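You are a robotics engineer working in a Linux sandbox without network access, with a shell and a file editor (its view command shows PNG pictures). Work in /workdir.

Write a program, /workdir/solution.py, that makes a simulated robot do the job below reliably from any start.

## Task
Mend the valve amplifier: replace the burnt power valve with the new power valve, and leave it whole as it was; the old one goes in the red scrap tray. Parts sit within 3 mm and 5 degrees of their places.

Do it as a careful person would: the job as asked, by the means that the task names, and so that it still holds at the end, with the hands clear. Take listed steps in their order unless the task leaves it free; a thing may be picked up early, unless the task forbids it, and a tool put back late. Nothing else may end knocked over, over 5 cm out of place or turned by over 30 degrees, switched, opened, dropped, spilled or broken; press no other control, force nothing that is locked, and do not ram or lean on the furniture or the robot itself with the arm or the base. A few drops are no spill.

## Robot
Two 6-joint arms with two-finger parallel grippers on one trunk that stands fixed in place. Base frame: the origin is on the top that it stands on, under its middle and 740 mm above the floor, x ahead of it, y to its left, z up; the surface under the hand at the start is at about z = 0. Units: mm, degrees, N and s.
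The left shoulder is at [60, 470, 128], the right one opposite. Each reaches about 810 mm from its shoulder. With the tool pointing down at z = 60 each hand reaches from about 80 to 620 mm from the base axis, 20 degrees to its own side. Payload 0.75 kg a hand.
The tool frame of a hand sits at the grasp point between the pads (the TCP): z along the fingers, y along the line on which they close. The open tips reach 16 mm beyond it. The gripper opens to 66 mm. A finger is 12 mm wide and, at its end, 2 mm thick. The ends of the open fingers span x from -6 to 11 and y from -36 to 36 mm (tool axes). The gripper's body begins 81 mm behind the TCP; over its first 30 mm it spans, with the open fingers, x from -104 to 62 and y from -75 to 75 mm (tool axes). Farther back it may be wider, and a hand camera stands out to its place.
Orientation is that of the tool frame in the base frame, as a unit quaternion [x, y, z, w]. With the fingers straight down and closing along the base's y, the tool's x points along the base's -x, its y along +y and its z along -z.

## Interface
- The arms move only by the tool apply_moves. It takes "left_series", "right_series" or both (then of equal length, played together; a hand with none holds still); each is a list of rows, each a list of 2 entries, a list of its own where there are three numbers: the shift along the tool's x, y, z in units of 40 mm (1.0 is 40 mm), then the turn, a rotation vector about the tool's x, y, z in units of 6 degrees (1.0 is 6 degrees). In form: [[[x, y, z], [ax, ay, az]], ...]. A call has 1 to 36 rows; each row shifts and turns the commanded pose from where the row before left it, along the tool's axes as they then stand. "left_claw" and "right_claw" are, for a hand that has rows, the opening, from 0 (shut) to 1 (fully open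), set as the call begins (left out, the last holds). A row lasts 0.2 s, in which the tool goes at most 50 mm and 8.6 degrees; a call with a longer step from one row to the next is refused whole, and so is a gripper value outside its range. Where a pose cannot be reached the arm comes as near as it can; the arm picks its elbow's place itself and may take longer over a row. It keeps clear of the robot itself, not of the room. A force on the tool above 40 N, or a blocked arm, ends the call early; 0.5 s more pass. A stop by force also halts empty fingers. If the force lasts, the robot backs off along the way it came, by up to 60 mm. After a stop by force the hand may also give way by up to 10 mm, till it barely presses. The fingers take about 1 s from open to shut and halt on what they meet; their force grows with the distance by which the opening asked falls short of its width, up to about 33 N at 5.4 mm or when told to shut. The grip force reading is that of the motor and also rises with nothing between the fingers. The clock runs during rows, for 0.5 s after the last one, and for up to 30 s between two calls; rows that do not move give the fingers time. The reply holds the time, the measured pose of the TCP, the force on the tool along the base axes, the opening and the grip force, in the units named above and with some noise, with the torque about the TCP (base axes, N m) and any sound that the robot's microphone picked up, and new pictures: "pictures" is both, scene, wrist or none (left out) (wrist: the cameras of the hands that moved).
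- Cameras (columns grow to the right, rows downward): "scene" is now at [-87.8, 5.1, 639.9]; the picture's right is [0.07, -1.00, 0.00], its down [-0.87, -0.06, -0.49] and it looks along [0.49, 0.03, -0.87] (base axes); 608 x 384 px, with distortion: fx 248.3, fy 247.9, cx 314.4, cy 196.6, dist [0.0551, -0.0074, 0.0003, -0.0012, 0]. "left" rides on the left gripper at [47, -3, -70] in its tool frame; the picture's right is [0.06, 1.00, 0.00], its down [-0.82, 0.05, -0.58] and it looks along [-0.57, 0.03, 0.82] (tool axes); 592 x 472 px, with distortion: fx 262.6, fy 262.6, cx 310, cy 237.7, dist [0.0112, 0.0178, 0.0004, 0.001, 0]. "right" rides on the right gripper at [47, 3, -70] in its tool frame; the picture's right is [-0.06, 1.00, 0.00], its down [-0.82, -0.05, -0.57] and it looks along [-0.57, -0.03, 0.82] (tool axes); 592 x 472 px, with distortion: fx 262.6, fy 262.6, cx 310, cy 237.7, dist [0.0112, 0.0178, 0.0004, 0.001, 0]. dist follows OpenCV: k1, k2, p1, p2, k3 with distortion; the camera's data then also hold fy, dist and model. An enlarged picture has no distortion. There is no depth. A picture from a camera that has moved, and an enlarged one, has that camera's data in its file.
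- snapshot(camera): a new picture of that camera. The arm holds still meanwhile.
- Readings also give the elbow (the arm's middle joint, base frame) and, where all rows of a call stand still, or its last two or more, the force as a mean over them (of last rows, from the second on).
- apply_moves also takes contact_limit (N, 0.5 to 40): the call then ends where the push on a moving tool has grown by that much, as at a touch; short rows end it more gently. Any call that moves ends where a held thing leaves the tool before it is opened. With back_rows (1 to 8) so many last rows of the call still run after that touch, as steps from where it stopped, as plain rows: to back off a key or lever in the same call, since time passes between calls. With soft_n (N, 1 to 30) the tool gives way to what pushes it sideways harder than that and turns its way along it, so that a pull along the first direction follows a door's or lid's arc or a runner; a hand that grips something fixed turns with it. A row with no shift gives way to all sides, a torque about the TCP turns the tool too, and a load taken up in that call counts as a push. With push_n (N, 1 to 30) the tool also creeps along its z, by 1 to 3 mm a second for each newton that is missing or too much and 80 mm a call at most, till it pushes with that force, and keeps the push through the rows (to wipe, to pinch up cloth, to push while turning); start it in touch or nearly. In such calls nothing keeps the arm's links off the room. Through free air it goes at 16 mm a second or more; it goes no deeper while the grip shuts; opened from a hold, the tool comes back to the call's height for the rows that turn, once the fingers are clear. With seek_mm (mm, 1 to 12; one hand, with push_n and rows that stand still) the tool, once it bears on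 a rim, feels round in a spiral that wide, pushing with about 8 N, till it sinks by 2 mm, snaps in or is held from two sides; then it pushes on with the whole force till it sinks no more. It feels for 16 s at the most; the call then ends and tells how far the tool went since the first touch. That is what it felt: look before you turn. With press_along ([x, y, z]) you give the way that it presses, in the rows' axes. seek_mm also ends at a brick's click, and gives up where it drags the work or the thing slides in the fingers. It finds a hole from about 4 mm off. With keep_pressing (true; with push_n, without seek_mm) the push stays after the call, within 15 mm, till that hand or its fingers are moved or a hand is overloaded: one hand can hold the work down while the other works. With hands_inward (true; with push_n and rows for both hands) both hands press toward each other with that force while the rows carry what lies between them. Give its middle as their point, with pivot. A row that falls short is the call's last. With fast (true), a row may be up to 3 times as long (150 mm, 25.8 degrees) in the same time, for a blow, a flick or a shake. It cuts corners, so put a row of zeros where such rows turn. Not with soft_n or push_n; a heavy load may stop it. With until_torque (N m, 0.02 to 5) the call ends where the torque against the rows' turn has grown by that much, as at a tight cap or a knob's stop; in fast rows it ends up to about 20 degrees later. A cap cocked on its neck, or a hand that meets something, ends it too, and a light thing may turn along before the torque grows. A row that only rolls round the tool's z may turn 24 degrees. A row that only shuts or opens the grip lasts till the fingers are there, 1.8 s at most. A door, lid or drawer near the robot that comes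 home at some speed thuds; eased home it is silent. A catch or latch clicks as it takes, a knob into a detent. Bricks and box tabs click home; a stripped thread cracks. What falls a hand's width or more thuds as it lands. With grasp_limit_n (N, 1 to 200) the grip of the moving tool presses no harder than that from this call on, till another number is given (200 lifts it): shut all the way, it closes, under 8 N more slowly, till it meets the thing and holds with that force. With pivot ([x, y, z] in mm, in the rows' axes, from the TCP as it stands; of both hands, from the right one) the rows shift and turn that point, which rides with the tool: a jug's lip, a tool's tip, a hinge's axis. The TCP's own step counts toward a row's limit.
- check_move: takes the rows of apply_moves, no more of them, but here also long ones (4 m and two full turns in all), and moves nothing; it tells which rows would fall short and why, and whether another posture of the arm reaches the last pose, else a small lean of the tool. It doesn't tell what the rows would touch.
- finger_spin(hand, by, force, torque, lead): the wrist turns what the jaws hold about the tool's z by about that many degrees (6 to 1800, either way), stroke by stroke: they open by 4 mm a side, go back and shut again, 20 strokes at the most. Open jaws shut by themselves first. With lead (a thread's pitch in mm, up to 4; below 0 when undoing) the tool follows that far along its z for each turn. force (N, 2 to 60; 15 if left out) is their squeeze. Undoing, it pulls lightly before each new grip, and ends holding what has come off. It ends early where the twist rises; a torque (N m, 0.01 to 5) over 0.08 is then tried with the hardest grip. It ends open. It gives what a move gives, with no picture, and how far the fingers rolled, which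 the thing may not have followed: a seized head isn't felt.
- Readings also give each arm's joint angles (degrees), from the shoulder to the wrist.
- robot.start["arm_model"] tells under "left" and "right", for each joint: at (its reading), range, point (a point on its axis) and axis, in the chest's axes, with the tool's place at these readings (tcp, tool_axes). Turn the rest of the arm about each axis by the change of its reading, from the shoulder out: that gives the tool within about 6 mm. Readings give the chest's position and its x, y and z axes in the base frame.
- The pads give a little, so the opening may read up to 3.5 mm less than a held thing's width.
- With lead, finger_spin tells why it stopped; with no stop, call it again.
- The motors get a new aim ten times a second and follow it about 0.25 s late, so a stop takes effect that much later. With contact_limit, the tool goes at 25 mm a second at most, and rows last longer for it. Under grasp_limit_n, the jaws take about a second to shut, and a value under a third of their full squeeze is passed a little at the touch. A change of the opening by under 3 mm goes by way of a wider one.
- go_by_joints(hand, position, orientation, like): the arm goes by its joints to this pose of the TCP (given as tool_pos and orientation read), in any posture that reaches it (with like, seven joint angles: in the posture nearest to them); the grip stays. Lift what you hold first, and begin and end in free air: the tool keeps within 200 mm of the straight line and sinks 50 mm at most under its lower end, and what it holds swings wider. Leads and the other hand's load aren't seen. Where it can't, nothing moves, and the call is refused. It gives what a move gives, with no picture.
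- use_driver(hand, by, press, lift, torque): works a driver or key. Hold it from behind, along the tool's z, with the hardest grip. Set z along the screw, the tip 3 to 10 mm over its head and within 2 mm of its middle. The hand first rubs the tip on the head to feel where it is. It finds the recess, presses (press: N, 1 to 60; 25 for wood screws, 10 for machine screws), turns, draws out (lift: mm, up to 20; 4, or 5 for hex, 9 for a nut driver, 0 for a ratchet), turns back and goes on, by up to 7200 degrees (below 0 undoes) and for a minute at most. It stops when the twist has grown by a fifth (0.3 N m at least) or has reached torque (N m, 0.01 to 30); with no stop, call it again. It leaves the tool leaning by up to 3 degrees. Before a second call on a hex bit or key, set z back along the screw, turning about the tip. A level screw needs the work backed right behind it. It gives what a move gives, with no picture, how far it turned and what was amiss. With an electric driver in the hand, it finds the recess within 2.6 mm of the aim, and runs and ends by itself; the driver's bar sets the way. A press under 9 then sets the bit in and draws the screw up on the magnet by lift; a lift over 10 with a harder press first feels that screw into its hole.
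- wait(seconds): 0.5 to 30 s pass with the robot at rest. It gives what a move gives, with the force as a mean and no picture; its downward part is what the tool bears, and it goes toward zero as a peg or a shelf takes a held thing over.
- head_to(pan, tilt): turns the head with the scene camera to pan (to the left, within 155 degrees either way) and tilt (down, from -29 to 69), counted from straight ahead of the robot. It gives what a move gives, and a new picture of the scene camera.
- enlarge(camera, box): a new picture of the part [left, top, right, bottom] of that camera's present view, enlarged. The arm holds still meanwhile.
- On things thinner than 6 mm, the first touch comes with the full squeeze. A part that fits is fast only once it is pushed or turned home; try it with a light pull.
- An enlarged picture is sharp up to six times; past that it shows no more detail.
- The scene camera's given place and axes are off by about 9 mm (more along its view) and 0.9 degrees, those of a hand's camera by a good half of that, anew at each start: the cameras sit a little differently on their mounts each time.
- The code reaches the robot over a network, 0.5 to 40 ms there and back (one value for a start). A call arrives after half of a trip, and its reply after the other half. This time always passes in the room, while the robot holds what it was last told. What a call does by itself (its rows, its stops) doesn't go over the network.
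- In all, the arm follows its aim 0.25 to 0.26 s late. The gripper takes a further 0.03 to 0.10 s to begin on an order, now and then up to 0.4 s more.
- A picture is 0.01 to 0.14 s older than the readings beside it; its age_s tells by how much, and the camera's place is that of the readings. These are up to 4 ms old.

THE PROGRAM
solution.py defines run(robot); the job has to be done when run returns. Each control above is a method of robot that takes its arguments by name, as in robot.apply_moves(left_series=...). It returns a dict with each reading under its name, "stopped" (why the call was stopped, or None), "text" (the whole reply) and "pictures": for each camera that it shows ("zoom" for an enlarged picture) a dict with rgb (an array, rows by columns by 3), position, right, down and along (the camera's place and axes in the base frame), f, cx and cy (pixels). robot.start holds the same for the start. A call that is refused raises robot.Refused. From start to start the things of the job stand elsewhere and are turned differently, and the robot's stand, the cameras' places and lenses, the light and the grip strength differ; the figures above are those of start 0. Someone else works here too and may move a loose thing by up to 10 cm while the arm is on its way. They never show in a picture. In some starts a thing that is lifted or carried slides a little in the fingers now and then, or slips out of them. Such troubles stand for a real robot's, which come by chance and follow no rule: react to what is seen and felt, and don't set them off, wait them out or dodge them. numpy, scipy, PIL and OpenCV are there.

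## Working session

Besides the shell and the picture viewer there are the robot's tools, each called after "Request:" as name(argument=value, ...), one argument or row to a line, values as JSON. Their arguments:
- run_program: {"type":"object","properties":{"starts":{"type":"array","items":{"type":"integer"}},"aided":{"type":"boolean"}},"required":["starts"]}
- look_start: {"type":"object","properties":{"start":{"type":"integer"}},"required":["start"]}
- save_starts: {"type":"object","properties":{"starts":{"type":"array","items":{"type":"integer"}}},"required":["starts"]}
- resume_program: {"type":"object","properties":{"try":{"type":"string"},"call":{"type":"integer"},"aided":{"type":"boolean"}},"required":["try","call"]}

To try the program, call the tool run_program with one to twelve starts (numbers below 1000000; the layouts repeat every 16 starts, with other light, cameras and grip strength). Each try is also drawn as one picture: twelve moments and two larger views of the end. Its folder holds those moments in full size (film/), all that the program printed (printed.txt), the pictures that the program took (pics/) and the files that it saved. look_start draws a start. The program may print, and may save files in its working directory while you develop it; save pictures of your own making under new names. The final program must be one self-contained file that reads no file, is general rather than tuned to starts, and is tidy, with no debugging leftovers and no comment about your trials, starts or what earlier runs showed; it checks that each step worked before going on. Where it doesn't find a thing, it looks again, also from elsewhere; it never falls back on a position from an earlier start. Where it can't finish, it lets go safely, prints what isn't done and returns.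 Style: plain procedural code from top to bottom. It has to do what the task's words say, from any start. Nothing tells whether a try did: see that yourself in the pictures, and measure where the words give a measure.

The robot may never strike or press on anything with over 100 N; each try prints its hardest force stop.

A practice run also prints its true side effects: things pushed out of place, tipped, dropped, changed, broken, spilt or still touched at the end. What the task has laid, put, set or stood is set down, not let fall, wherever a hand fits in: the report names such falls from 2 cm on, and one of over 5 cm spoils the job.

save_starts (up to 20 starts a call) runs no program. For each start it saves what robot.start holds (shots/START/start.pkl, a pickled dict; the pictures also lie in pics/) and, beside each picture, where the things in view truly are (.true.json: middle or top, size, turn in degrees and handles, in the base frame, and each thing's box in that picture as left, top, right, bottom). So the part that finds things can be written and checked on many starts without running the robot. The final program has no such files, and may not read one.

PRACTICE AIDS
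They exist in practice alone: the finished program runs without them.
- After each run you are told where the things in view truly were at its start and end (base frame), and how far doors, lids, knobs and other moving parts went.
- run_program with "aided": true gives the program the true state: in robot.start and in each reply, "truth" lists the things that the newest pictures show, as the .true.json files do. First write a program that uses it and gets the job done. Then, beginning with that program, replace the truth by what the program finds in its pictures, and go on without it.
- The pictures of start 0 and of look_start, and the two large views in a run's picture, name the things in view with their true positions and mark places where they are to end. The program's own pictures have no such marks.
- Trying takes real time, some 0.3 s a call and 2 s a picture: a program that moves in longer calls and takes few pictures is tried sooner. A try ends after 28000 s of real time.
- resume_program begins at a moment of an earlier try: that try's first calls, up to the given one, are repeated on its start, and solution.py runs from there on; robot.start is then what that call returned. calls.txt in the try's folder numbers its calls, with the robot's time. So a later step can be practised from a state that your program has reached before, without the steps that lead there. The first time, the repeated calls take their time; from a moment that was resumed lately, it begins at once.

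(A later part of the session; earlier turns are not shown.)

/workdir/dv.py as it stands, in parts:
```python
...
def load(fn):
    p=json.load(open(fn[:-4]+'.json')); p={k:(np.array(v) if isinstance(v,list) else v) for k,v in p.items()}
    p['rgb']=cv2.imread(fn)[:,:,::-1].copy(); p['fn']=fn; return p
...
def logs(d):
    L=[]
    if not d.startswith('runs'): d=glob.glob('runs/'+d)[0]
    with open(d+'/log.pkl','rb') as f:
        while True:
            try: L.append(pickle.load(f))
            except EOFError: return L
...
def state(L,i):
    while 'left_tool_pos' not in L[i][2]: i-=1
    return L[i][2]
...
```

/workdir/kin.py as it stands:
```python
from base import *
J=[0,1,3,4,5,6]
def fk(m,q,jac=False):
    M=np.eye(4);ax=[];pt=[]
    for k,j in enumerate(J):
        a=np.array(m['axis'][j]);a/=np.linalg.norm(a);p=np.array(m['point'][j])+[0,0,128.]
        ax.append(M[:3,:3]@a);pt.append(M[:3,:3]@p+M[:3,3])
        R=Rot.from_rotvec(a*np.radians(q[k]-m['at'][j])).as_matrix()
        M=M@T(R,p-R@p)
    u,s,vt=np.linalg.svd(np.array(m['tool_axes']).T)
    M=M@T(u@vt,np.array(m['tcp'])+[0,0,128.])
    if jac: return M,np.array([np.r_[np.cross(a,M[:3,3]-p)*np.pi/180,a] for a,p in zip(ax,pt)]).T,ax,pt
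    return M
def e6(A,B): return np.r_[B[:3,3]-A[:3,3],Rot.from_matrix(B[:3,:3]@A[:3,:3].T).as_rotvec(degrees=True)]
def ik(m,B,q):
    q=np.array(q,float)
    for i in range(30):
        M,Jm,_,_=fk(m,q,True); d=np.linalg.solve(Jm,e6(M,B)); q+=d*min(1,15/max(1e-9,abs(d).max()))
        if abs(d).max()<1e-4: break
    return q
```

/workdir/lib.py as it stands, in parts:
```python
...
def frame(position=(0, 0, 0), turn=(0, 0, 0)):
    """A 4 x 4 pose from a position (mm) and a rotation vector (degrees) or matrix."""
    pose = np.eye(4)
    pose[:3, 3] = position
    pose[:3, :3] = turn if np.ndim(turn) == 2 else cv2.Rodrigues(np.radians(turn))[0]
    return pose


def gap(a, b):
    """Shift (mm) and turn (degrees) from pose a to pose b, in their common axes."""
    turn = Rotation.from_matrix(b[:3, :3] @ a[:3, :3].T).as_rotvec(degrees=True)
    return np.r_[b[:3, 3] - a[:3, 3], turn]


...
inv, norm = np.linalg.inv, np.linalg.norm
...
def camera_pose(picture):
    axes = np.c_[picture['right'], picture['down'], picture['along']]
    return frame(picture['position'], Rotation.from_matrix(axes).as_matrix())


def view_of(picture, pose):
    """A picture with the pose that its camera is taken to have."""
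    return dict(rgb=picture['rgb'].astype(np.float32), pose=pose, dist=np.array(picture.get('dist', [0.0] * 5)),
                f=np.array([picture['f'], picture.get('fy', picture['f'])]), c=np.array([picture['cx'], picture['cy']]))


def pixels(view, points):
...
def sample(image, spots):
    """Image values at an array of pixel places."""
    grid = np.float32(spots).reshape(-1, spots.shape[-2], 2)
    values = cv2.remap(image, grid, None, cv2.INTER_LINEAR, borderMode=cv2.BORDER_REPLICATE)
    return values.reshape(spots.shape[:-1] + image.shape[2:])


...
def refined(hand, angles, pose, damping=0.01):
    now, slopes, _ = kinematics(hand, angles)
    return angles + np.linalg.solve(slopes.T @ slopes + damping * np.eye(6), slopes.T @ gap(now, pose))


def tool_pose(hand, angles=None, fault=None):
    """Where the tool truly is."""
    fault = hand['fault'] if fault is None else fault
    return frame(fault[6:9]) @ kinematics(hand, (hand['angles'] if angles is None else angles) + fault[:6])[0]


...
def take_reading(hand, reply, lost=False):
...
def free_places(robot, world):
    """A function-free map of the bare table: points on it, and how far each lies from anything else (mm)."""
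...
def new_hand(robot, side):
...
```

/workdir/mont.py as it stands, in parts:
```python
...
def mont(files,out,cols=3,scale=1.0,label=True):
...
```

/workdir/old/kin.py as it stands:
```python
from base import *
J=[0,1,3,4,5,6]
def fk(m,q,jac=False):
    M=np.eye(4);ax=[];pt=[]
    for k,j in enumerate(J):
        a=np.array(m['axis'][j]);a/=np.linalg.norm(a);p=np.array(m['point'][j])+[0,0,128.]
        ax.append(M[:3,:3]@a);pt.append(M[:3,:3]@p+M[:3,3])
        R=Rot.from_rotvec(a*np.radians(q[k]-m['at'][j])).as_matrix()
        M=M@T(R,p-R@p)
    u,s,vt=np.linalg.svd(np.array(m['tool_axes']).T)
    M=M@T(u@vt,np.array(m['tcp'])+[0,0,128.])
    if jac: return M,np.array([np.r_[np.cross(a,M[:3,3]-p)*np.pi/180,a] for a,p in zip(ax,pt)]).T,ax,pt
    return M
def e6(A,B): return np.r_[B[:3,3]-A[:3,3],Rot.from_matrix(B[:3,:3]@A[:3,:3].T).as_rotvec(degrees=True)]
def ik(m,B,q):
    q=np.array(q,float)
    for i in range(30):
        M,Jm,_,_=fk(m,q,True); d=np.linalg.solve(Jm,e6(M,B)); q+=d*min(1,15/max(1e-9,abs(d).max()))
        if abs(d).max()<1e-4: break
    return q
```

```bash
    check_hold(robot, world, hand)
    set_down(robot, world, hand, goal)
    check_place(robot, world, hand, 'cage')


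def tray_places(world):
    """Poses in which a valve lies nearly level in the tray with its base on the floor."""
    return [world['poses']['tray'] @ turned(turn) @ frame((-45, 0, 20 - 0.3 * slope), (0, 90 - slope, 0)) @ turned(spin)
            for slope in (15, 25) for turn in (0, 180, 30, -30, 150, -150, 60, -60, 120, -120) for spin in (0,)]


def scrap_burnt_valve(robot, world):
    hand = holder_of(world, 'burnt valve')
    if not hand:
        for lean, azimuth in itertools.product((30, -30, 20, -20, 40, -40), range(0, 360, 15)):
            world['poses']['burnt valve'] = seat_of(world, 'burnt valve') @ turned(azimuth)
            try:
                hand, tool = choose(world, 'burnt valve', [grasp(66, 180 * (lean > 0), lean)], tray_places(world), HOVER, 10)
                break
            except RuntimeError:
                pass
        note('grasp', lean, azimuth)  #DEV
        pick(robot, world, hand, 'burnt valve', tool, HOVER)
    carry(robot, world, hand, tray_places(world), HOVER)
    find(robot, world, 'tray')
    check_hold(robot, world, hand)
    goal = carry(robot, world, hand, tray_places(world), HOVER)
    set_down(robot, world, hand, goal)
    park(robot, world, hand)
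    tray = world['poses']['tray']
    if not spot(robot, world, 'burnt valve', scene_view(robot, world, around(SHAPES['tray'], tray, 10)), [carried(tray, (0, 0, 4))], 50):
        note('NOT SEEN')


def read_stripe(robot, world):
    """Finds which way the standing new valve's stripe faces, looking from other sides if need be."""
    name = 'new valve'
    pose = world['poses'][name]
    hand = min(world['hands'], key=lambda hand: norm(hand['shoulder'] - pose[:3, 3]))
    turn, clarity = stripe_turn(scene_view(robot, world, around(SHAPES[name], pose, 10)), pose, bodies(world, [name]))
    note('stripe', turn, clarity)  #DEV
    away = heading(pose[:3, 3] - world['overview']['pose'][:3, 3])
    for azimuth in away + np.array([0, 70, -70, 35, -35, 125, -125, 180]):
        stand = frame(pose[:3, 3]) @ turned(azimuth) @ frame((30, 0, 0)) @ grasp(125, 0, 0)
        if clarity < 3.3 and reaches(world, hand, [stand], skin_of(hand['fingers'] + GRIPPER), room=15):
            travel(robot, world, hand, stand)
            view = check_place(robot, world, hand, name)
            turn, clarity = stripe_turn(view, world['poses'][name], bodies(world, [name], hand))
            note('stripe', turn, clarity)  #DEV
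    if clarity < 3.3:
        raise RuntimeError("the new valve's stripe is nowhere to be seen")
    world['poses'][name] = world['poses'][name] @ turned(turn)


def fit_new_valve(robot, world):
    name = 'new valve'
    hand, seat = holder_of(world, name), seat_of(world, name)
    if not hand:
        find(robot, world, name)
        read_stripe(robot, world)
        grasps = [grasp(64, aside - 90, lean) for asides in ((45, -45, 20, -20, 0, 65, -65), (90, -90, 135, -135, 180))
                  for lean in (0, 12, -12, 24, -24) for aside in asides]
        hand, tool = choose(world, name, grasps, [seat], HOVER)
        pick(robot, world, hand, name, tool, 40)
    carry(robot, world, hand, [seat], HOVER)
    check_hold(robot, world, hand)
    plug_in(robot, world, hand, seat, 14, snaps=True)
    if not is_seated(robot, world, name):
        raise RuntimeError('the new valve does not sit in its socket')


def put_cage_back(robot, world):
    hand, seat = holder_of(world, 'cage'), seat_of(world, 'cage')
    goals = [seat, seat @ turned(180)]
    if not hand:
        before = world['poses']['cage']
        find(robot, world, 'cage')
        if world['poses']['cage'][:3, 0] @ before[:3, 0] < 0:
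            world['poses']['cage'] = world['poses']['cage'] @ turned(180)
        hand, tool = choose(world, 'cage', CAGE_GRASPS, goals[:1], 105)
        pick(robot, world, hand, 'cage', tool, 40)
    goal = carry(robot, world, hand, goals[:1], 105)
    check_hold(robot, world, hand)
    settle(robot, hand, raised(goal, 98) @ inv(hand['hold']))
    plug_in(robot, world, hand, goal, 10, snaps=True)
    if not is_seated(robot, world, 'cage'):
        raise RuntimeError('the cage does not sit in its place')


STEPS = [("check the hands' cameras", check_cameras), ('find the amplifier', find_amplifier),
         ('check the arms', check_arms), ('find the loose things', find_loose_things),
         ('take the cage off', take_cage_off), ('put the burnt valve in the tray', scrap_burnt_valve),
         ('plug in the new valve', fit_new_valve), ('put the cage back', put_cage_back)]


def run(robot):
    world = {'hands': [new_hand(robot, side) for side in ('left', 'right')], 'poses': {}, 'head fault': frame()}
    for index, (title, step) in enumerate(STEPS):
        note('=====', title, _tm.process_time()); _pk.dump(world, open(f'world{_N[0]}.pkl', 'wb'))  #DEV
        step(robot, world)
EOF
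python3 - <<'EOF'
s=open('/workdir/rec.py').read()
s=s.replace("    t=TRUTH.get(k); return (k,t['centre'],t['yaw'],t['tilt']) if t else ''","    t=TRUTH.get({'amplifier':'grey','cage':'black','holder':'wooden'}.get(k,k.split()[0])); return ('T',[int(c) for c in t['centre']],int(t['yaw']),t['tilt']) if t else ''")
open('/workdir/rec.py','w').write(s)
EOF
cat > mk.sh <<'EOF'
cd /workdir
cat vis.py vis2.py parts.py stripe.py arm.py cal.py job.py rec.py > solution.py
cp solution.py lib.py
python3 -c "import lib"
EOF
sh mk.sh && cat > t1.py <<'EOF'
from dv import *
import lib,time
from lib import *
lib.note=lambda *a:print(*a)
class Rb: pass
for s in (0,):
    r=Rb();r.start=pickle.load(open(f'shots/{s}/start.pkl','rb'))
    for side in ('left','right'):
        h=new_hand(r,side);h['fault']=np.random.randn(15)
        for q in ([30,10,80,40,70,100],[80,-30,120,-120,30,-150]):
            t=time.time();a=posture(h,tool_pose(h,np.array(q,float)));print(a,time.time()-t)
    W=dict(hands=[h],poses={'amplifier':frame((230,0,0))});sk=skin_of(h['fingers']+GRIPPER);t=time.time();print(len(sk),clearance(W,h,h['angles'],sk),time.time()-t)
EOF
python3 t1.py
```

```text
[ 30.  10.  80.  40.  70. 100.] 0.0015761852264404297
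[  80.    -30.    120.   -120.     30.   -150.01] 0.0017633438110351562
[ 30.  10.  80.  40.  70. 100.] 0.0009453296661376953
[  80.    -30.    120.   -119.98   30.   -150.02] 0.0008473396301269531
2160 40 0.0023491382598876953
```

Request:
run_program(
  starts=[8],
  aided=true,
)

```text
start 8: the program ran to its end; ended at 412 s after 216 calls; force stops 0; side effects: none; picture: runs/010_start8/film.png
truly, at the start (base frame, mm): grey valve amplifier middle [264.0, -23.0, 67.0], turned -71.0 degrees; red driver valve middle [202.0, 19.0, 90.0], turned -71.0 degrees; new power valve middle [190.0, -319.0, 46.0], turned 6.0 degrees; brown rectifier valve middle [241.0, -94.0, 94.0], turned -71.0 degrees; black valve cage middle [222.0, -38.0, 118.0], turned -71.0 degrees; burnt power valve middle [222.0, -38.0, 98.0], turned -71.0 degrees; red scrap tray top [69.0, 250.0, 4.0], turned -78.0 degrees; wooden valve holder middle [120.0, -265.0, 12.0], turned -88.0 degrees; red scrap tray middle [69.0, 250.0, 15.0], turned -78.0 degrees
truly, at the end (base frame, mm): grey valve amplifier middle [264.0, -23.0, 67.0], turned -71.0 degrees; red driver valve middle [202.0, 19.0, 90.0], turned -71.0 degrees; new power valve middle [222.0, -38.0, 98.0], turned -72.0 degrees; brown rectifier valve middle [241.0, -94.0, 94.0], turned -71.0 degrees; black valve cage middle [222.0, -38.0, 118.0], turned -71.0 degrees; burnt power valve middle [76.0, 246.0, 19.0], turned -172.0 degrees; red scrap tray top [69.0, 250.0, 4.0], turned -78.0 degrees; red t-shirt middle [512.0, -423.0, 44.0], its own corners (two of the hem, then the upper outer ends) [[418.0, -430.0, 3.0], [522.0, -404.0, 2.0], [431.0, -551.0, 12.0], [443.0, -363.0, 1.0]], the middle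 of its top edge [622.0, -455.0, 5.0], 12% lying open; blue polishing cloth middle [472.0, 438.0, 1.0], its own corners [[344.0, 569.0, 2.0], [339.0, 320.0, 1.0], [592.0, 312.0, 1.0], [596.0, 562.0, 1.0]], 100% lying open; wooden valve holder middle [120.0, -265.0, 12.0], turned -88.0 degrees; red scrap tray middle [69.0, 250.0, 15.0], turned -78.0 degrees
```

```bash
cd /workdir && cat runs/010*/out.txt | tr -s ' ' | cut -c1-220
```

```text
0 ===== check the hands' cameras 0.66
1 travel left [370. 230. 290.] [ 38. 8. 68. 0. 104. 38.] [0 0 0] [-0.28 0.4 0.7 ]
5 mount [1. 1.] [ 0.17 -0.17 6.37 0.14 0.04 -0.18]
6 travel right [ 370. -230. 290.] [ 38. 8. 68. 0. 104. 38.] [0 0 0] [ 1.29 0.43 -0.71]
10 mount [0.99 1. ] [-4.92 2.17 -1.62 0.07 0.03 -0.09]
10 ===== find the amplifier 0.92
12 amp [0.98] [265.21 -21.95 -0.29 0.28 0.43 -70.78] [265.12 -21.95 -0. 0. 0. -70.78] ('T', [264, -23, 67], -71, 0)
12 ===== check the arms 5.88
13 travel left [214.74 55.78 260. ] [ 70. 18. 60. 0. 102. -0.] [0 0 0] [-1.74 -0.17 -1.47]
14 fix [0.96] [-11.68 -8.46 -2.68 -1.43 -4.78 3.24] [0.66 0.29]
15 travel left [239.23 -9.8 260. ] [ 67. 23. 54. 4. 91. -75.] [0 0 0] [ 0.44 -0.64 0.5 ]
16 fix [0.96] [ 1.8 -0.56 -1.22 0.36 0.14 0.01] [0.41 0.32]
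17 travel left [239.23 -9.8 260. ] [67. 22. 54. 4. 91. 65.] [0 0 0] [0.36 1.75 0.15]
18 fix [0.95] [-2.38 -1.12 -0.99 0.06 -0.22 0.18] [0.46 0.27]
19 travel left [330. 400. 290.] [ 12. -13. 92. 4. 103. 10.] [0 0 0] [ 1.14 -0.2 0.88]
19 [ 1.36 0.13 -0.08 -4.1 -2.59 3.81 -8.37 -2.66 -0.31 1.69 -0.1 -0.16 0.07 -0.1 -0.01]
20 travel right [ 211.25 -111.45 260. ] [67. 6. 76. -0. 98. -0.] [0 0 0] [-2.08 -0.95 1.02]
21 fix [0.96] [ 1.4 -0.6 2.54 -0.47 -1.44 2.23] [0.39 0.27]
22 travel right [238.46 -46.96 260. ] [67. 10. 73. 1. 82. 72.] [0 0 0] [ 0.5 -0.08 -0.63]
23 fix [0.97] [-0.16 1.59 -0.01 -0.19 -0.3 -0.21] [0.37 0.22]
24 travel right [238.46 -46.96 260. ] [ 67. 10. 73. 2. 82. -68.] [0 0 0] [ 1.97 -0.01 0.94]
25 fix [0.95] [ 0.16 -1.19 -0.81 -0.16 0.24 0.21] [0.65 0.27]
26 travel right [ 330. -400. 290.] [ 14. -14. 94. 2. 100. 16.] [0 0 0] [-1.28 1.08 2.98]
26 [ 0.54 -0.09 -0.15 -1.7 0.27 -1.76 0.48 0.58 0.54 0.25 0.34 -0.51 -0.29 -0.12 -0.13]
26 ===== find the loose things 10.52
27 spot tray [0.95] [ 69.46 250.22 0.01]
28 close tray [0.79] [ 68.11 249.09 0.1 0. -0.01 101.36] ('T', [69, 250, 15], -78, 0)
28 colour tray 2.65
29 spot holder [0.97] [ 121.43 -263.94 0. ]
30 close holder [0.99] [ 120.35 -264.61 -0.09 0.01 -0.01 91.85] ('T', [120, -265, 12], -88, 0)
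30 colour holder 1.86
31 spot new valve [0.28] [ 190.83 -317.76 -0. ]
31 spot new valve [0.12] [ 436.58 -338.67 16.52]
32 spot new valve [0.52] [ 177.62 -304.49 -0. ]
33 close new valve [0.56] [ 183.75 -311.71 0. -0.01 0.01 -0. ] ('T', [190, -319, 46], 6, 0)
33 spot new valve [0.16] [253.96 -75.21 16.37]
34 spot new valve [0.36] [105.99 186.58 -0. ]
34 spot new valve [0.36] [111.77 286. 16.52]
35 spot new valve [0.12] [226.08 20.88 0. ]
35 spot new valve [0.] [281.95 54.98 16.5 ]
36 spot new valve [0.96] [ 190.24 -318.51 -0.01]
37 close new valve [0.98] [ 190.15 -318.8 -0.02 -0.01 -0.01 -0. ] ('T', [190, -319, 46], 6, 0)
37 colour new valve 1.18
37 ===== take the cage off 40.04
40 travel right [221.8 -34.4 229.5] [ 69. 22. 60. 2. 98. -38.] [0 0 0] [-2. 0.2 -1.49]
41 fix [0.96] [ 0.93 2.06 1.35 -0.3 0.18 -0.03] [1.83 0.83]
41 check cage [0.99] [-0.23 -0.32 0.22 -0.04 0.06 -0.03] ('T', [222, -38, 118], -71, 0)
46 settle 4 [ 0.99 0.49 0.07 0.19 -0.14 -0.06]
47 fix [0.95] [-0.24 1.41 0.92 -0.36 0. -0.06] [1.68 0.85]
47 check cage [1.] [ 0.03 0.18 -0.05 0.01 0.02 0.01] ('T', [222, -38, 118], -71, 0)
49 settle 1 [ 0.18 0.06 0.83 0.23 0.11 -0.05]
50 width 11.5 ('T', [222, -38, 118], -71, 0)
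51 ! apply_moves None ['heard: pop']
53 travel right [ 288.13 -548.1 153.42] [ -20. -20. 125. 2. 75. -127.] [2 0 0] [-0.32 0.27 2.67]
54 fix [0.36] [ 3. 0.81 0.92 -1.05 0.74 -0. ] [7.69 4.62]
55 hold cage [0.66 0.56] [-0.01 2.09 -0.18 -0.14 0.13 -0.07] [-0.5 -1.1 -0.48 -0.39 0.12 0.73] [ 289.92 -551.28 42.37] ('T', [290, -553, 99], -71, 1)
56 lower 10 [ 0.36 -0.94 8.48 0.11 0.33 -0.18] -4.7
57 lower -4 [ 2.11 -1.03 -0.79 0.05 0.02 0.11] 4.8
61 fix [0.68] [ 0.91 -6.79 -11.11 0.75 -0.19 0.22] [4.59 3.59]
61 check cage [0.96] [ 3.19 1.76 0.39 0.39 -0.36 -0.6 ] ('T', [294, -553, 56], -71, 0)
61 ===== put the burnt valve in the tray 43.78
61 grasp 30 0
62 travel right [ 330. -400. 290.] [ 14. -14. 94. 2. 101. 16.] [0 0 0] [ 2.36 0.14 -0.5 ]
64 travel left [221.6 -34.12 182.91] [70. 15. 84. 4. 54. -3.] [0 0 0] [ 0.74 -2.25 1.12]
65 fix [0.91] [ 0.36 -1.03 3. 1.03 0.17 -0.07] [1.26 1.74]
65 check burnt valve [0.92] [-0.02 0.32 0.51 -0.02 -0.01 -0. ] ('T', [222, -38, 98], -71, 0)
66 settle 0 [ 0.18 0.12 0.7 -0.1 -0.23 -0.13]
67 fix [0.92] [ 0.99 -0.7 2.44 0.72 0.42 -0.13] [1.23 1.83]
67 check burnt valve [0.86] [ 0.18 -0.28 0.19 -0.06 -0. -0. ] ('T', [222, -38, 98], -71, 0)
68 settle 0 [ 0.26 -0.3 0.73 -0.25 0.08 0.03]
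69 width 27.1 ('T', [222, -38, 98], -71, 0)
70 ! apply_moves None ['heard: pop']
72 travel left [ 73.88 221.92 93.61] [ 81. 16. 108. 7. 104. -0.] [12 8 4] [-2.39 3.18 -2.76]
73 spot tray [0.88] [ 68.26 249.26 0. ]
74 close tray [0.88] [ 68. 249.14 0.04 -0. -0.01 101.33] ('T', [69, 250, 15], -78, 0)
74 colour tray 2.59
75 fix [0.] [ 0. 0. 0. 3.61 -1.58 -3.39] [20. 5.]
76 hold burnt valve [0.84 0.57] [-0.22 -0.13 4.94 0.29 -3.8 -0.16] [ 0.28 -0.33 0.64 0.38 -0.04 -0.37] [ 56.33 299.2 66.41] ('T', [64, 250, 81], -78, 76)
77 travel left [ 74.61 217.66 91.96] [ 81. 19. 105. 7. 107. -1.] [2 2 2] [ 1.01 0.85 -1.56]
78 lower 10 [-1.18 2.68 9.34 0.51 0.1 -0.01] -2.8
79 lower -4 [-0.72 1.18 -2. 0.55 -0.01 -0.07] 1.0
80 lower -8 [-0.52 2.13 -5.12 0.5 -0.05 0.05] 2.2
81 lower -12 [-0.39 1.34 -9.62 0.68 -0.03 0.15] 2.2
85 travel left [330. 400. 290.] [ 12. -13. 92. 4. 104. 10.] [4 0 0] [-1.62 -0.12 4.35]
86 spot burnt valve [0.42] [ 81.2 215.38 4.04]
86 spot burnt valve [0.68] [ 68.23 292.74 20.51]
86 close burnt valve [0.64] [ 68.75 292.88 20.5 62.29 75.3 -60.92] ('T', [76, 246, 19], -172, 92)
86 colour burnt valve 1.79
86 ===== plug in the new valve 49.28
87 spot new valve [1.] [ 190.16 -318.5 -0. ]
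88 close new valve [0.96] [ 190.13 -318.77 -0.02 -0.02 -0.01 -0. ] ('T', [190, -319, 46], 6, 0)
88 colour new valve 1.17
89 stripe 131.34 0.46
90 travel right [ 208.35 -339.38 134.98] [ 41. -28. 135. 2. 73. -89.] [0 0 0] [-0.52 0.48 1.7 ]
91 fix [0.] [ 0. -0. 0. -4.94 1.46 -0.72] [20. 5.]
91 check new valve [0.88] [ 0.21 1.4 0.03 0.01 -0.03 0. ] ('T', [190, -319, 46], 6, 0)
91 stripe 6.07 4.85
93 travel right [ 188.35 -315.78 129.01] [ 50. -27. 136. 2. 72. -89.] [0 0 0] [ 0.6 0.53 -1.3 ]
94 fix [0.44] [ 1.37 -1.28 -1.44 0.87 0.02 1. ] [8.51 4.41]
94 check new valve [0.8] [-0.2 0.01 -0.03 -0. -0.06 0. ] ('T', [190, -319, 46], 6, 0)
95 settle 0 [-0.16 -0.74 0.84 0.07 0.02 -0.13]
96 fix [0.36] [ 0.44 4.23 4.82 -1.14 -0.43 1.17] [10.44 4.46]
96 check new valve [0.88] [ 0.04 -0.13 0.05 0.02 -0.05 0. ] ('T', [190, -319, 46], 6, 0)
98 settle 1 [ 0.61 0.11 0.65 0.16 -0.15 -0.1 ]
99 width 27.3 ('T', [190, -317, 46], 6, 2)
102 travel right [223.87 -34.66 181.74] [69. 21. 70. 2. 89. 7.] [0 6 6] [ 1.15 -0.96 -1.41]
103 fix [0.96] [-0.95 0.33 -0.25 -0.03 -0.2 -0. ] [0.51 0.23]
104 hold new valve [0.94 0.97] [-0.93 2.17 1.27 -1.65 2.18 0.03] [ 0.03 0.18 1. 1.46 -0.61 -0.04] [223.51 -36.31 104.99] ('T', [223, -38, 151], -71, 1)
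104 stripe [array([-0.8, 4.7]), array([0.28, 5.79])]
105 settle 0 [-0.78 0.26 -0.73 -0.02 0.27 0.34]
106 fix [0.93] [-0.91 0.14 -0.37 0.03 -0.18 0.03] [0.38 0.16]
107 hold new valve [0.76 0.84] [-0.66 0.09 1.98 0.18 -0.07 -0. ] [ 0.17 -0.32 1.92 0.8 -0.91 0. ] [223.36 -36.35 69.49] ('T', [221, -38, 116], -71, 1)
107 stripe [array([-1.34, 4.79]), array([0.45, 5.31])]
108 lower 0 [-0.65 0.59 0.59 0.06 -0.03 -0.07] -0.4
109 ! apply_moves None ['heard: snap']
109 lower -6 [-1.2 0.58 -0.52 0.21 0.02 0.01] 2.3
113 travel right [ 330. -400. 290.] [ 14. -14. 94. 2. 101. 16.] [0 0 0] [-1.41 -0.84 3.82]
114 seated new valve [0.94] [-0.05 -0.16 -0.43 0.04 0.38 -0. ] ('T', [222, -38, 98], -72, 0)
114 ===== put the cage back 52.64
115 spot cage [0.95] [ 293.35 -553.16 -0.02]
116 close cage [0.99] [ 293.13 -553.33 -0.21 0.05 -0.02 108.65] ('T', [294, -553, 56], -71, 0)
116 colour cage 1.06
118 travel right [ 292.37 -551.04 167.29] [ -20. -20. 122. 2. 77. -126.] [0 0 0] [ 1.53 -0.02 2.37]
119 fix [0.6] [-0.13 -0.22 -2.2 -0.26 0.44 -0.09] [4.99 4.31]
119 check cage [0.97] [ 2.03 2.09 0.37 0.2 -0.22 0.12] ('T', [294, -553, 56], -71, 0)
120 settle 0 [-0.33 -0.05 -1.37 -0.04 0.48 0.24]
121 fix [0.6] [-1.45 2.38 5.55 -1.11 0.58 -0.26] [5. 4.27]
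121 check cage [0.97] [-0.03 0.05 0.25 0.13 -0.17 -0.01] ('T', [294, -553, 56], -71, 0)
123 settle 1 [ 0.08 -0.53 1.45 -0.27 -0.35 -0.01]
124 width 11.5 ('T', [295, -553, 56], -71, 0)
127 travel right [221.92 -34.36 280.98] [ 69. 26. 43. 1. 111. -38.] [0 0 2] [-0.89 -0.19 -0.05]
128 fix [0.95] [-0.3 -0.22 0.96 -0.04 -0.16 -0.13] [2.05 1.26]
129 hold cage [0.74 0.99] [-0.49 1.26 -0.26 -0.41 -0.31 0.07] [ 0.38 -0.72 0.89 -0.2 0. 0.02] [222.53 -36.99 168.18] ('T', [223, -38, 223], -71, 1)
134 settle 4 [ 0.34 1.37 -1.18 0.08 0.01 -0.05]
136 settle 1 [-0.01 0.89 0.02 0.24 0.09 -0.04]
137 fix [0.96] [-0.49 0.12 -0.09 -0.04 -0.08 -0.02] [2.03 2.1 ]
138 hold cage [0.98 0.99] [-0.61 -0.01 1.04 0.16 -0. -0.02] [ 0.01 -0.37 -0. -0.05 0.04 0.05] [224.92 -34.8 75.67] ('T', [224, -36, 132], -71, 0)
139 settle 0 [-0.01 0.48 0.06 0.13 -0.19 -0.05]
140 fix [0.97] [-0.06 1.4 0.92 -0.31 -0.07 0.01] [1.92 1.34]
141 hold cage [0.99 0.98] [-0.42 -0.17 -0.01 0.08 -0.08 0.05] [ 0.14 -0.33 0.49 -0.09 -0. -0.01] [225.53 -35.52 77.02] ('T', [224, -37, 133], -71, 0)
143 settle 1 [-0.73 -0.29 0.45 -0.12 0. 0.08]
144 fix [0.95] [-0.01 0.6 0.6 -0.19 0.02 0.08] [1.83 1.02]
145 hold cage [0.99 0.99] [-0.31 -0.03 0.5 0.06 -0.05 -0. ] [-0.06 -0.17 0.04 -0.04 0.04 0.07] [224.69 -36.52 76.8 ] ('T', [223, -38, 133], -71, 0)
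146 lower 0 [ 0.35 4.37 9.38 1.14 -0.37 0.2 ] 7.8
148 settle 1 [-0.02 0.81 -0.37 -0. 0.03 0.08]
149 fix [0.94] [-0.44 1.07 0.32 -0.33 -0.09 0.02] [2.1 1.47]
150 hold cage [0.98 0.99] [ 1.47 0.55 0.03 -0.32 0.91 0.13] [-0.09 -0.32 -0.08 -0.05 0.08 0.08] [224.93 -37.04 76.48] ('T', [224, -37, 133], -71, 1)
155 settle 4 [-0.53 -1.17 -1. -0.29 0.1 -0. ]
156 fix [0.98] [-1.04 2.59 1.07 -0.7 -0.32 -0.06] [1.78 0.72]
157 hold cage [1. 0.99] [-0.06 -0.37 -0.02 0.19 0.14 0.05] [-0.04 0.03 0.32 0.13 0.1 -0.03] [224.63 -37.78 76.01] ('T', [224, -39, 132], -71, 0)
160 settle 2 [ 0.51 0.01 0.75 0.07 -0.14 -0.05]
161 fix [0.92] [-0.98 1.13 0.79 -0.33 -0.23 0.01] [1.79 1.71]
162 hold cage [0.99 0.98] [-0.2 -0.1 0.26 0.1 -0.01 -0.04] [-0.05 -0.14 0.09 -0.01 0.07 0.02] [226.14 -35.95 77.33] ('T', [225, -37, 133], -71, 0)
163 lower 0 [ 1.77 4.18 9.39 1.29 -0.51 0.01] 8.6
166 settle 2 [ 0.08 0.28 -0.01 -0.03 -0. 0.01]
167 fix [0.97] [-0.03 -0.69 -0.56 0.18 0.03 -0.05] [1.86 1.46]
168 hold cage [1. 0.99] [ 1.78 0.49 -0.01 -0.26 1.08 0.02] [ 0.07 -0.22 0.27 0.02 0.02 0.04] [225.65 -38.05 76.75] ('T', [225, -38, 133], -71, 1)
172 settle 3 [ 0.02 0.1 0.62 0.04 -0.01 -0. ]
173 fix [0.92] [-0.13 -0.35 -0.33 0.07 -0.01 -0.01] [1.56 1.36]
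174 hold cage [1. 0.98] [-0.31 -0.18 0.24 0.11 -0.04 0.03] [ 0.07 -0.29 0.16 -0.05 0.01 0.03] [225.65 -35.92 77.32] ('T', [224, -37, 133], -71, 0)
176 settle 1 [-0.61 -0.6 0.82 -0.12 0.07 -0. ]
177 fix [0.95] [-0.75 2.15 1. -0.61 -0.23 -0.02] [1.51 0.93]
178 hold cage [1. 0.99] [-0.19 -0.14 0.23 0.1 0.05 0.01] [ 0.02 -0.06 0.35 0.07 0.06 0. ] [224.52 -36.82 77.66] ('T', [224, -38, 134], -71, 0)
179 lower 0 [ 1.12 5.38 9.74 1.4 -0.47 0.09] 3.0
182 settle 2 [ 0.56 -0.21 -0.62 -0.16 0.04 -0.03]
183 fix [0.91] [-0.28 0.89 0.45 -0.27 -0.02 -0.07] [1.92 1.14]
184 hold cage [0.99 0.98] [ 1.71 0.19 0.2 -0.07 1.1 0.1 ] [ 0.08 -0.16 0.38 0.03 0.03 0.01] [226.23 -38.38 76.33] ('T', [225, -38, 132], -71, 1)
189 settle 4 [-0.47 -0.38 0.17 -0.18 -0. 0.1 ]
190 fix [0.93] [ 0.18 1.12 0.54 -0.36 0.05 0.02] [1.41 0.8 ]
191 hold cage [0.99 0.99] [-0.3 -0.18 0.33 0.13 -0.08 -0.02] [ 0.08 -0.37 0.31 -0.04 0.05 0.01] [224.74 -36.84 77. ] ('T', [224, -38, 133], -71, 0)
192 settle 0 [-0.49 -0.33 0.54 -0.05 -0.05 0.03]
193 fix [0.93] [ 0.31 -0.22 -0.02 -0.01 0.1 0.06] [1.37 1.21]
194 hold cage [0.99 0.98] [-0.28 -0.09 0.33 0.09 0.04 0. ] [ 0.02 -0.24 0.18 0.03 0.05 0.04] [224.96 -36.33 77.38] ('T', [224, -37, 133], -71, 0)
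195 lower 0 [ 1.52 4.68 9.67 1.16 -0.56 0.05] 5.5
196 settle 0 [ 0.06 -0.56 0.57 0.16 0.04 0. ]
197 fix [0.95] [-0.03 0.46 0.67 -0.37 0.13 0.09] [1.5 0.97]
198 hold cage [0.99 0.99] [ 1.45 0.48 0.06 -0.26 0.97 -0. ] [ 0.22 -0.2 0.63 0.04 -0.04 0.02] [225.61 -37.92 77.73] ('T', [225, -38, 133], -71, 1)
200 settle 1 [ 0.41 -0.56 -0.15 -0.19 0.09 -0.15]
201 fix [0.93] [-0.52 2.02 1.36 -0.6 -0.2 -0.02] [1.71 0.84]
202 hold cage [1. 0.99] [-0.12 0.03 0.68 0.01 0.11 0.01] [0.08 0.02 0.58 0.14 0.03 0. ] [225.39 -36.95 76.56] ('T', [225, -38, 132], -71, 0)
205 settle 2 [-0.03 -0.22 0.3 -0.06 -0.07 -0.12]
206 fix [0.95] [-0.09 1.55 0.79 -0.47 -0.05 0.01] [1.64 1.12]
207 hold cage [1. 0.99] [-0.01 -0.07 0.55 0.07 0.11 -0.02] [ 0.01 -0.07 0.32 0.09 0.06 -0. ] [225.4 -36.54 76.68] ('T', [224, -38, 133], -71, 0)
208 ! apply_moves None ['heard: snap']
208 lower 0 [-2.89 -0.31 0.84 -0.01 0.28 0.17] -3.1
209 lower -6 [-2.62 0.46 0.81 0.39 0.14 0.13] 7.6
210 lower -12 [-2.09 1.67 0.67 1.08 -0.13 0.2 ] 7.6
211 lower -17 [-1.89 2.63 0.69 1.56 -0.25 0.09] 13.1
215 travel right [ 330. -400. 290.] [ 14. -14. 94. 2. 100. 16.] [0 0 0] [0.03 0.16 1.19]
216 seated cage [0.98] [-0.13 -0.07 0.11 0.03 -0. -0.02] ('T', [222, -38, 118], -71, 0)
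```

```bash
cd /workdir && cat > t2.py <<'EOF'
from dv import *
import lib
from lib import *
L=logs('010*')
class Rb: pass
r=Rb();r.start=dict(L[0][2])
H={s:new_hand(r,s) for s in ('left','right')}
print(L[137][2].keys(),{k:v for k,v in L[137][2]['pictures']['right'].items() if k!='rgb'})
for i,(n,k,o) in enumerate(L):
    if n=='snapshot' and (i<50 or 90<i<160):
        h=H[k['camera']];st=state(L,i);take_reading(h,st);s=h['side'];rd=frame(st[s+'_tool_pos'],Rotation.from_quat(st[s+'_orientation']).as_matrix())
        P=camera_pose(o['pictures'][s])@inv(h['given mount'])
        print(i,s[0],gap(rd,tool_pose(h))[:3],gap(rd,P),refined(h,h['angles'],P,4)-h['angles'])
EOF
python3 t2.py
```

```text
dict_keys(['stopped', 'text', 'taken', 'truth', 'pictures']) {'position': array([233.9, -79.2, 257.9]), 'right': array([-0.97, -0.23,  0.01]), 'down': array([-0.18,  0.79,  0.59]), 'along': array([-0.15,  0.57, -0.81]), 'f': 262.6, 'cx': 310.0, 'cy': 237.7, 'fy': 262.6, 'dist': array([0.01, 0.02, 0.  , 0.  , 0.  ]), 'model': 'radial', 'age_s': 0.071}
3 l [0.   0.02 0.01] [ 0.19 -0.02  0.34 -0.02  0.07 -0.04] [-0.01 -0.01 -0.05 -0.   -0.02 -0.01]
5 l [0.01 0.04 0.  ] [ 0.43  0.    0.34 -0.08 -0.03 -0.02] [-0.03  0.   -0.06 -0.01 -0.04 -0.01]
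8 r [-0.05 -0.04 -0.03] [-0.08 -0.04 -0.55 -0.07  0.04  0.07] [ 0.01  0.04  0.04 -0.    0.01 -0.02]
10 r [0.03 0.02 0.  ] [ 0.18  0.19 -0.19 -0.06  0.06  0.04] [ 0.01  0.04 -0.01 -0.01 -0.02 -0.01]
14 l [-0.    0.01  0.03] [-0.04 -0.96 -0.05  0.1   0.11 -0.04] [ 0.04  0.08 -0.1   0.02 -0.09 -0.  ]
16 l [-0.    0.01 -0.  ] [-0.95 -1.74  0.34  0.13  0.03 -0.02] [ 0.15  0.08 -0.15  0.04 -0.15  0.02]
18 l [ 0.02 -0.02  0.04] [ 0.03 -0.32  0.49 -0.06  0.07 -0.11] [ 0.01 -0.01 -0.05  0.01 -0.04 -0.  ]
21 r [-0.03 -0.    0.02] [ 1.63 -0.26 -0.24 -0.21 -0.12 -0.02] [-0.17  0.06 -0.02 -0.11 -0.04 -0.04]
23 r [ 0.01 -0.    0.02] [-0.07  0.22 -0.53 -0.18  0.06  0.12] [ 0.02  0.06  0.01  0.   -0.01 -0.01]
25 r [ 0.   -0.04  0.01] [ 2.95  1.25  0.16  0.16 -0.16  0.05] [-0.21  0.19 -0.24 -0.11 -0.27 -0.04]
41 r [-0.   -0.    0.01] [ 2.37  0.21 -0.24  0.03 -0.18  0.  ] [-0.2   0.09 -0.09 -0.11 -0.13 -0.06]
47 r [-0.03 -0.01  0.02] [ 2.27  0.29 -0.07 -0.04 -0.26  0.09] [-0.19  0.08 -0.11 -0.11 -0.13 -0.05]
91 r [-0.04 -0.09  0.03] [ 2.58  0.76 -0.28  0.16 -0.21  0.12] [-0.12  0.26 -0.17 -0.14 -0.36 -0.03]
94 r [-0.02 -0.01  0.01] [ 2.56  1.36 -0.18  0.08 -0.17 -0.05] [-0.13  0.26 -0.2  -0.13 -0.35 -0.03]
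96 r [-0.02 -0.04  0.03] [ 2.58  1.26 -0.22  0.14 -0.16  0.05] [-0.13  0.26 -0.2  -0.15 -0.36 -0.04]
103 r [-0.02  0.   -0.01] [ 1.45 -0.43 -0.19 -0.09 -0.11  0.01] [-0.14  0.03 -0.01 -0.09 -0.01 -0.04]
106 r [-0.02  0.    0.01] [ 1.66 -0.19 -0.39 -0.13 -0.16  0.03] [-0.15  0.07 -0.03 -0.1  -0.05 -0.04]
119 r [-0.01 -0.    0.01] [ 2.54  0.6  -0.22  0.08 -0.26  0.03] [ 0.17  0.22 -0.17  0.15 -0.28  0.02]
121 r [-0.04  0.04  0.02] [ 2.25  0.52 -0.09  0.04 -0.23  0.04] [ 0.15  0.19 -0.17  0.12 -0.23  0.01]
128 r [0.   0.08 0.04] [ 2.34  0.93 -0.14  0.03 -0.17 -0.03] [-0.18  0.12 -0.15 -0.09 -0.22 -0.05]
137 r [-0.01 -0.03  0.04] [ 2.54  0.33 -0.28 -0.03 -0.12  0.01] [-0.21  0.11 -0.12 -0.13 -0.15 -0.05]
140 r [ 0.01 -0.02  0.01] [ 2.29  0.32 -0.59  0.01 -0.09  0.04] [-0.18  0.13 -0.09 -0.12 -0.14 -0.05]
144 r [ 0.01 -0.02  0.  ] [ 2.78  0.51 -0.23  0.09 -0.26  0.09] [-0.22  0.12 -0.15 -0.14 -0.18 -0.06]
149 r [-0.02  0.02  0.04] [ 2.35  0.67 -0.02 -0.05 -0.12  0.05] [-0.19  0.1  -0.15 -0.1  -0.17 -0.05]
156 r [-0.01 -0.06  0.01] [ 2.34  0.4  -0.39  0.04 -0.13  0.05] [-0.19  0.12 -0.12 -0.11 -0.15 -0.04]
```

View /workdir/runs/010_start8/film.png

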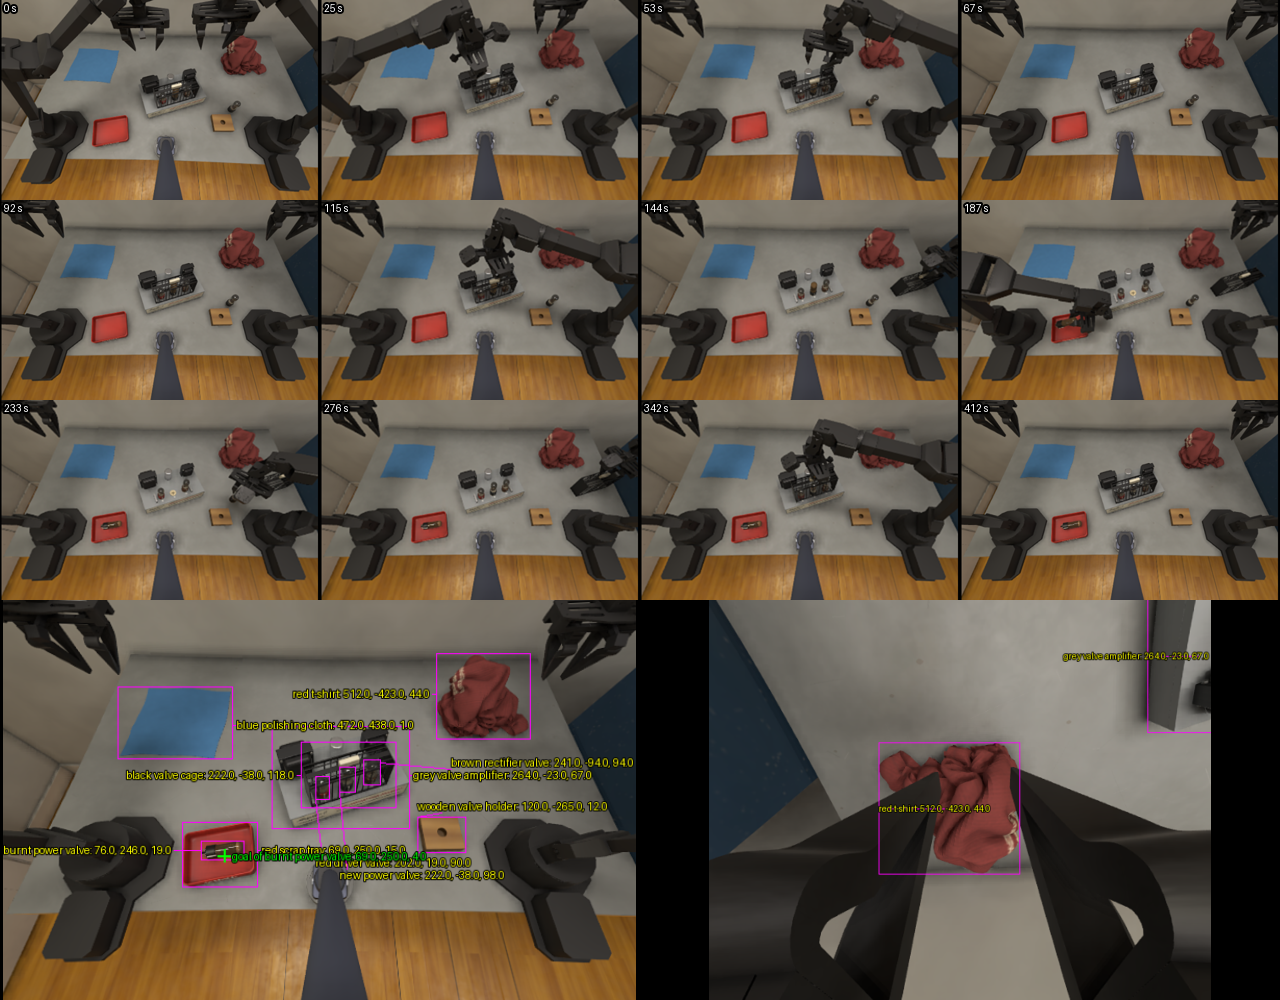

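```bash
cd /workdir && cat > t3.py <<'EOF'
from dv import *
import lib
from lib import *
ims=[]
for s in range(0,16,2):
    p=pickle.load(open(f'shots/{s}/start.pkl','rb'))['pictures']['scene'];view=view_of(p,camera_pose(p))
    lib.look_around=lambda *a:view
    pts,room=lib.free_places(None,None);G=pts.reshape(86,141,3);im=sample(view['rgb'],pixels(view,G))[:,:,::-1].copy();r=room.reshape(86,141)
    im[r>0,1]*=1.15;im[r>100,0]*=.5
    ims.append(cv2.resize(np.uint8(im.clip(0,255))[::-1,::-1],None,fx=3,fy=3,interpolation=0))
mont(ims,'v/m.png',4)
EOF
python3 t3.py && echo ok
```

```text
ok
```

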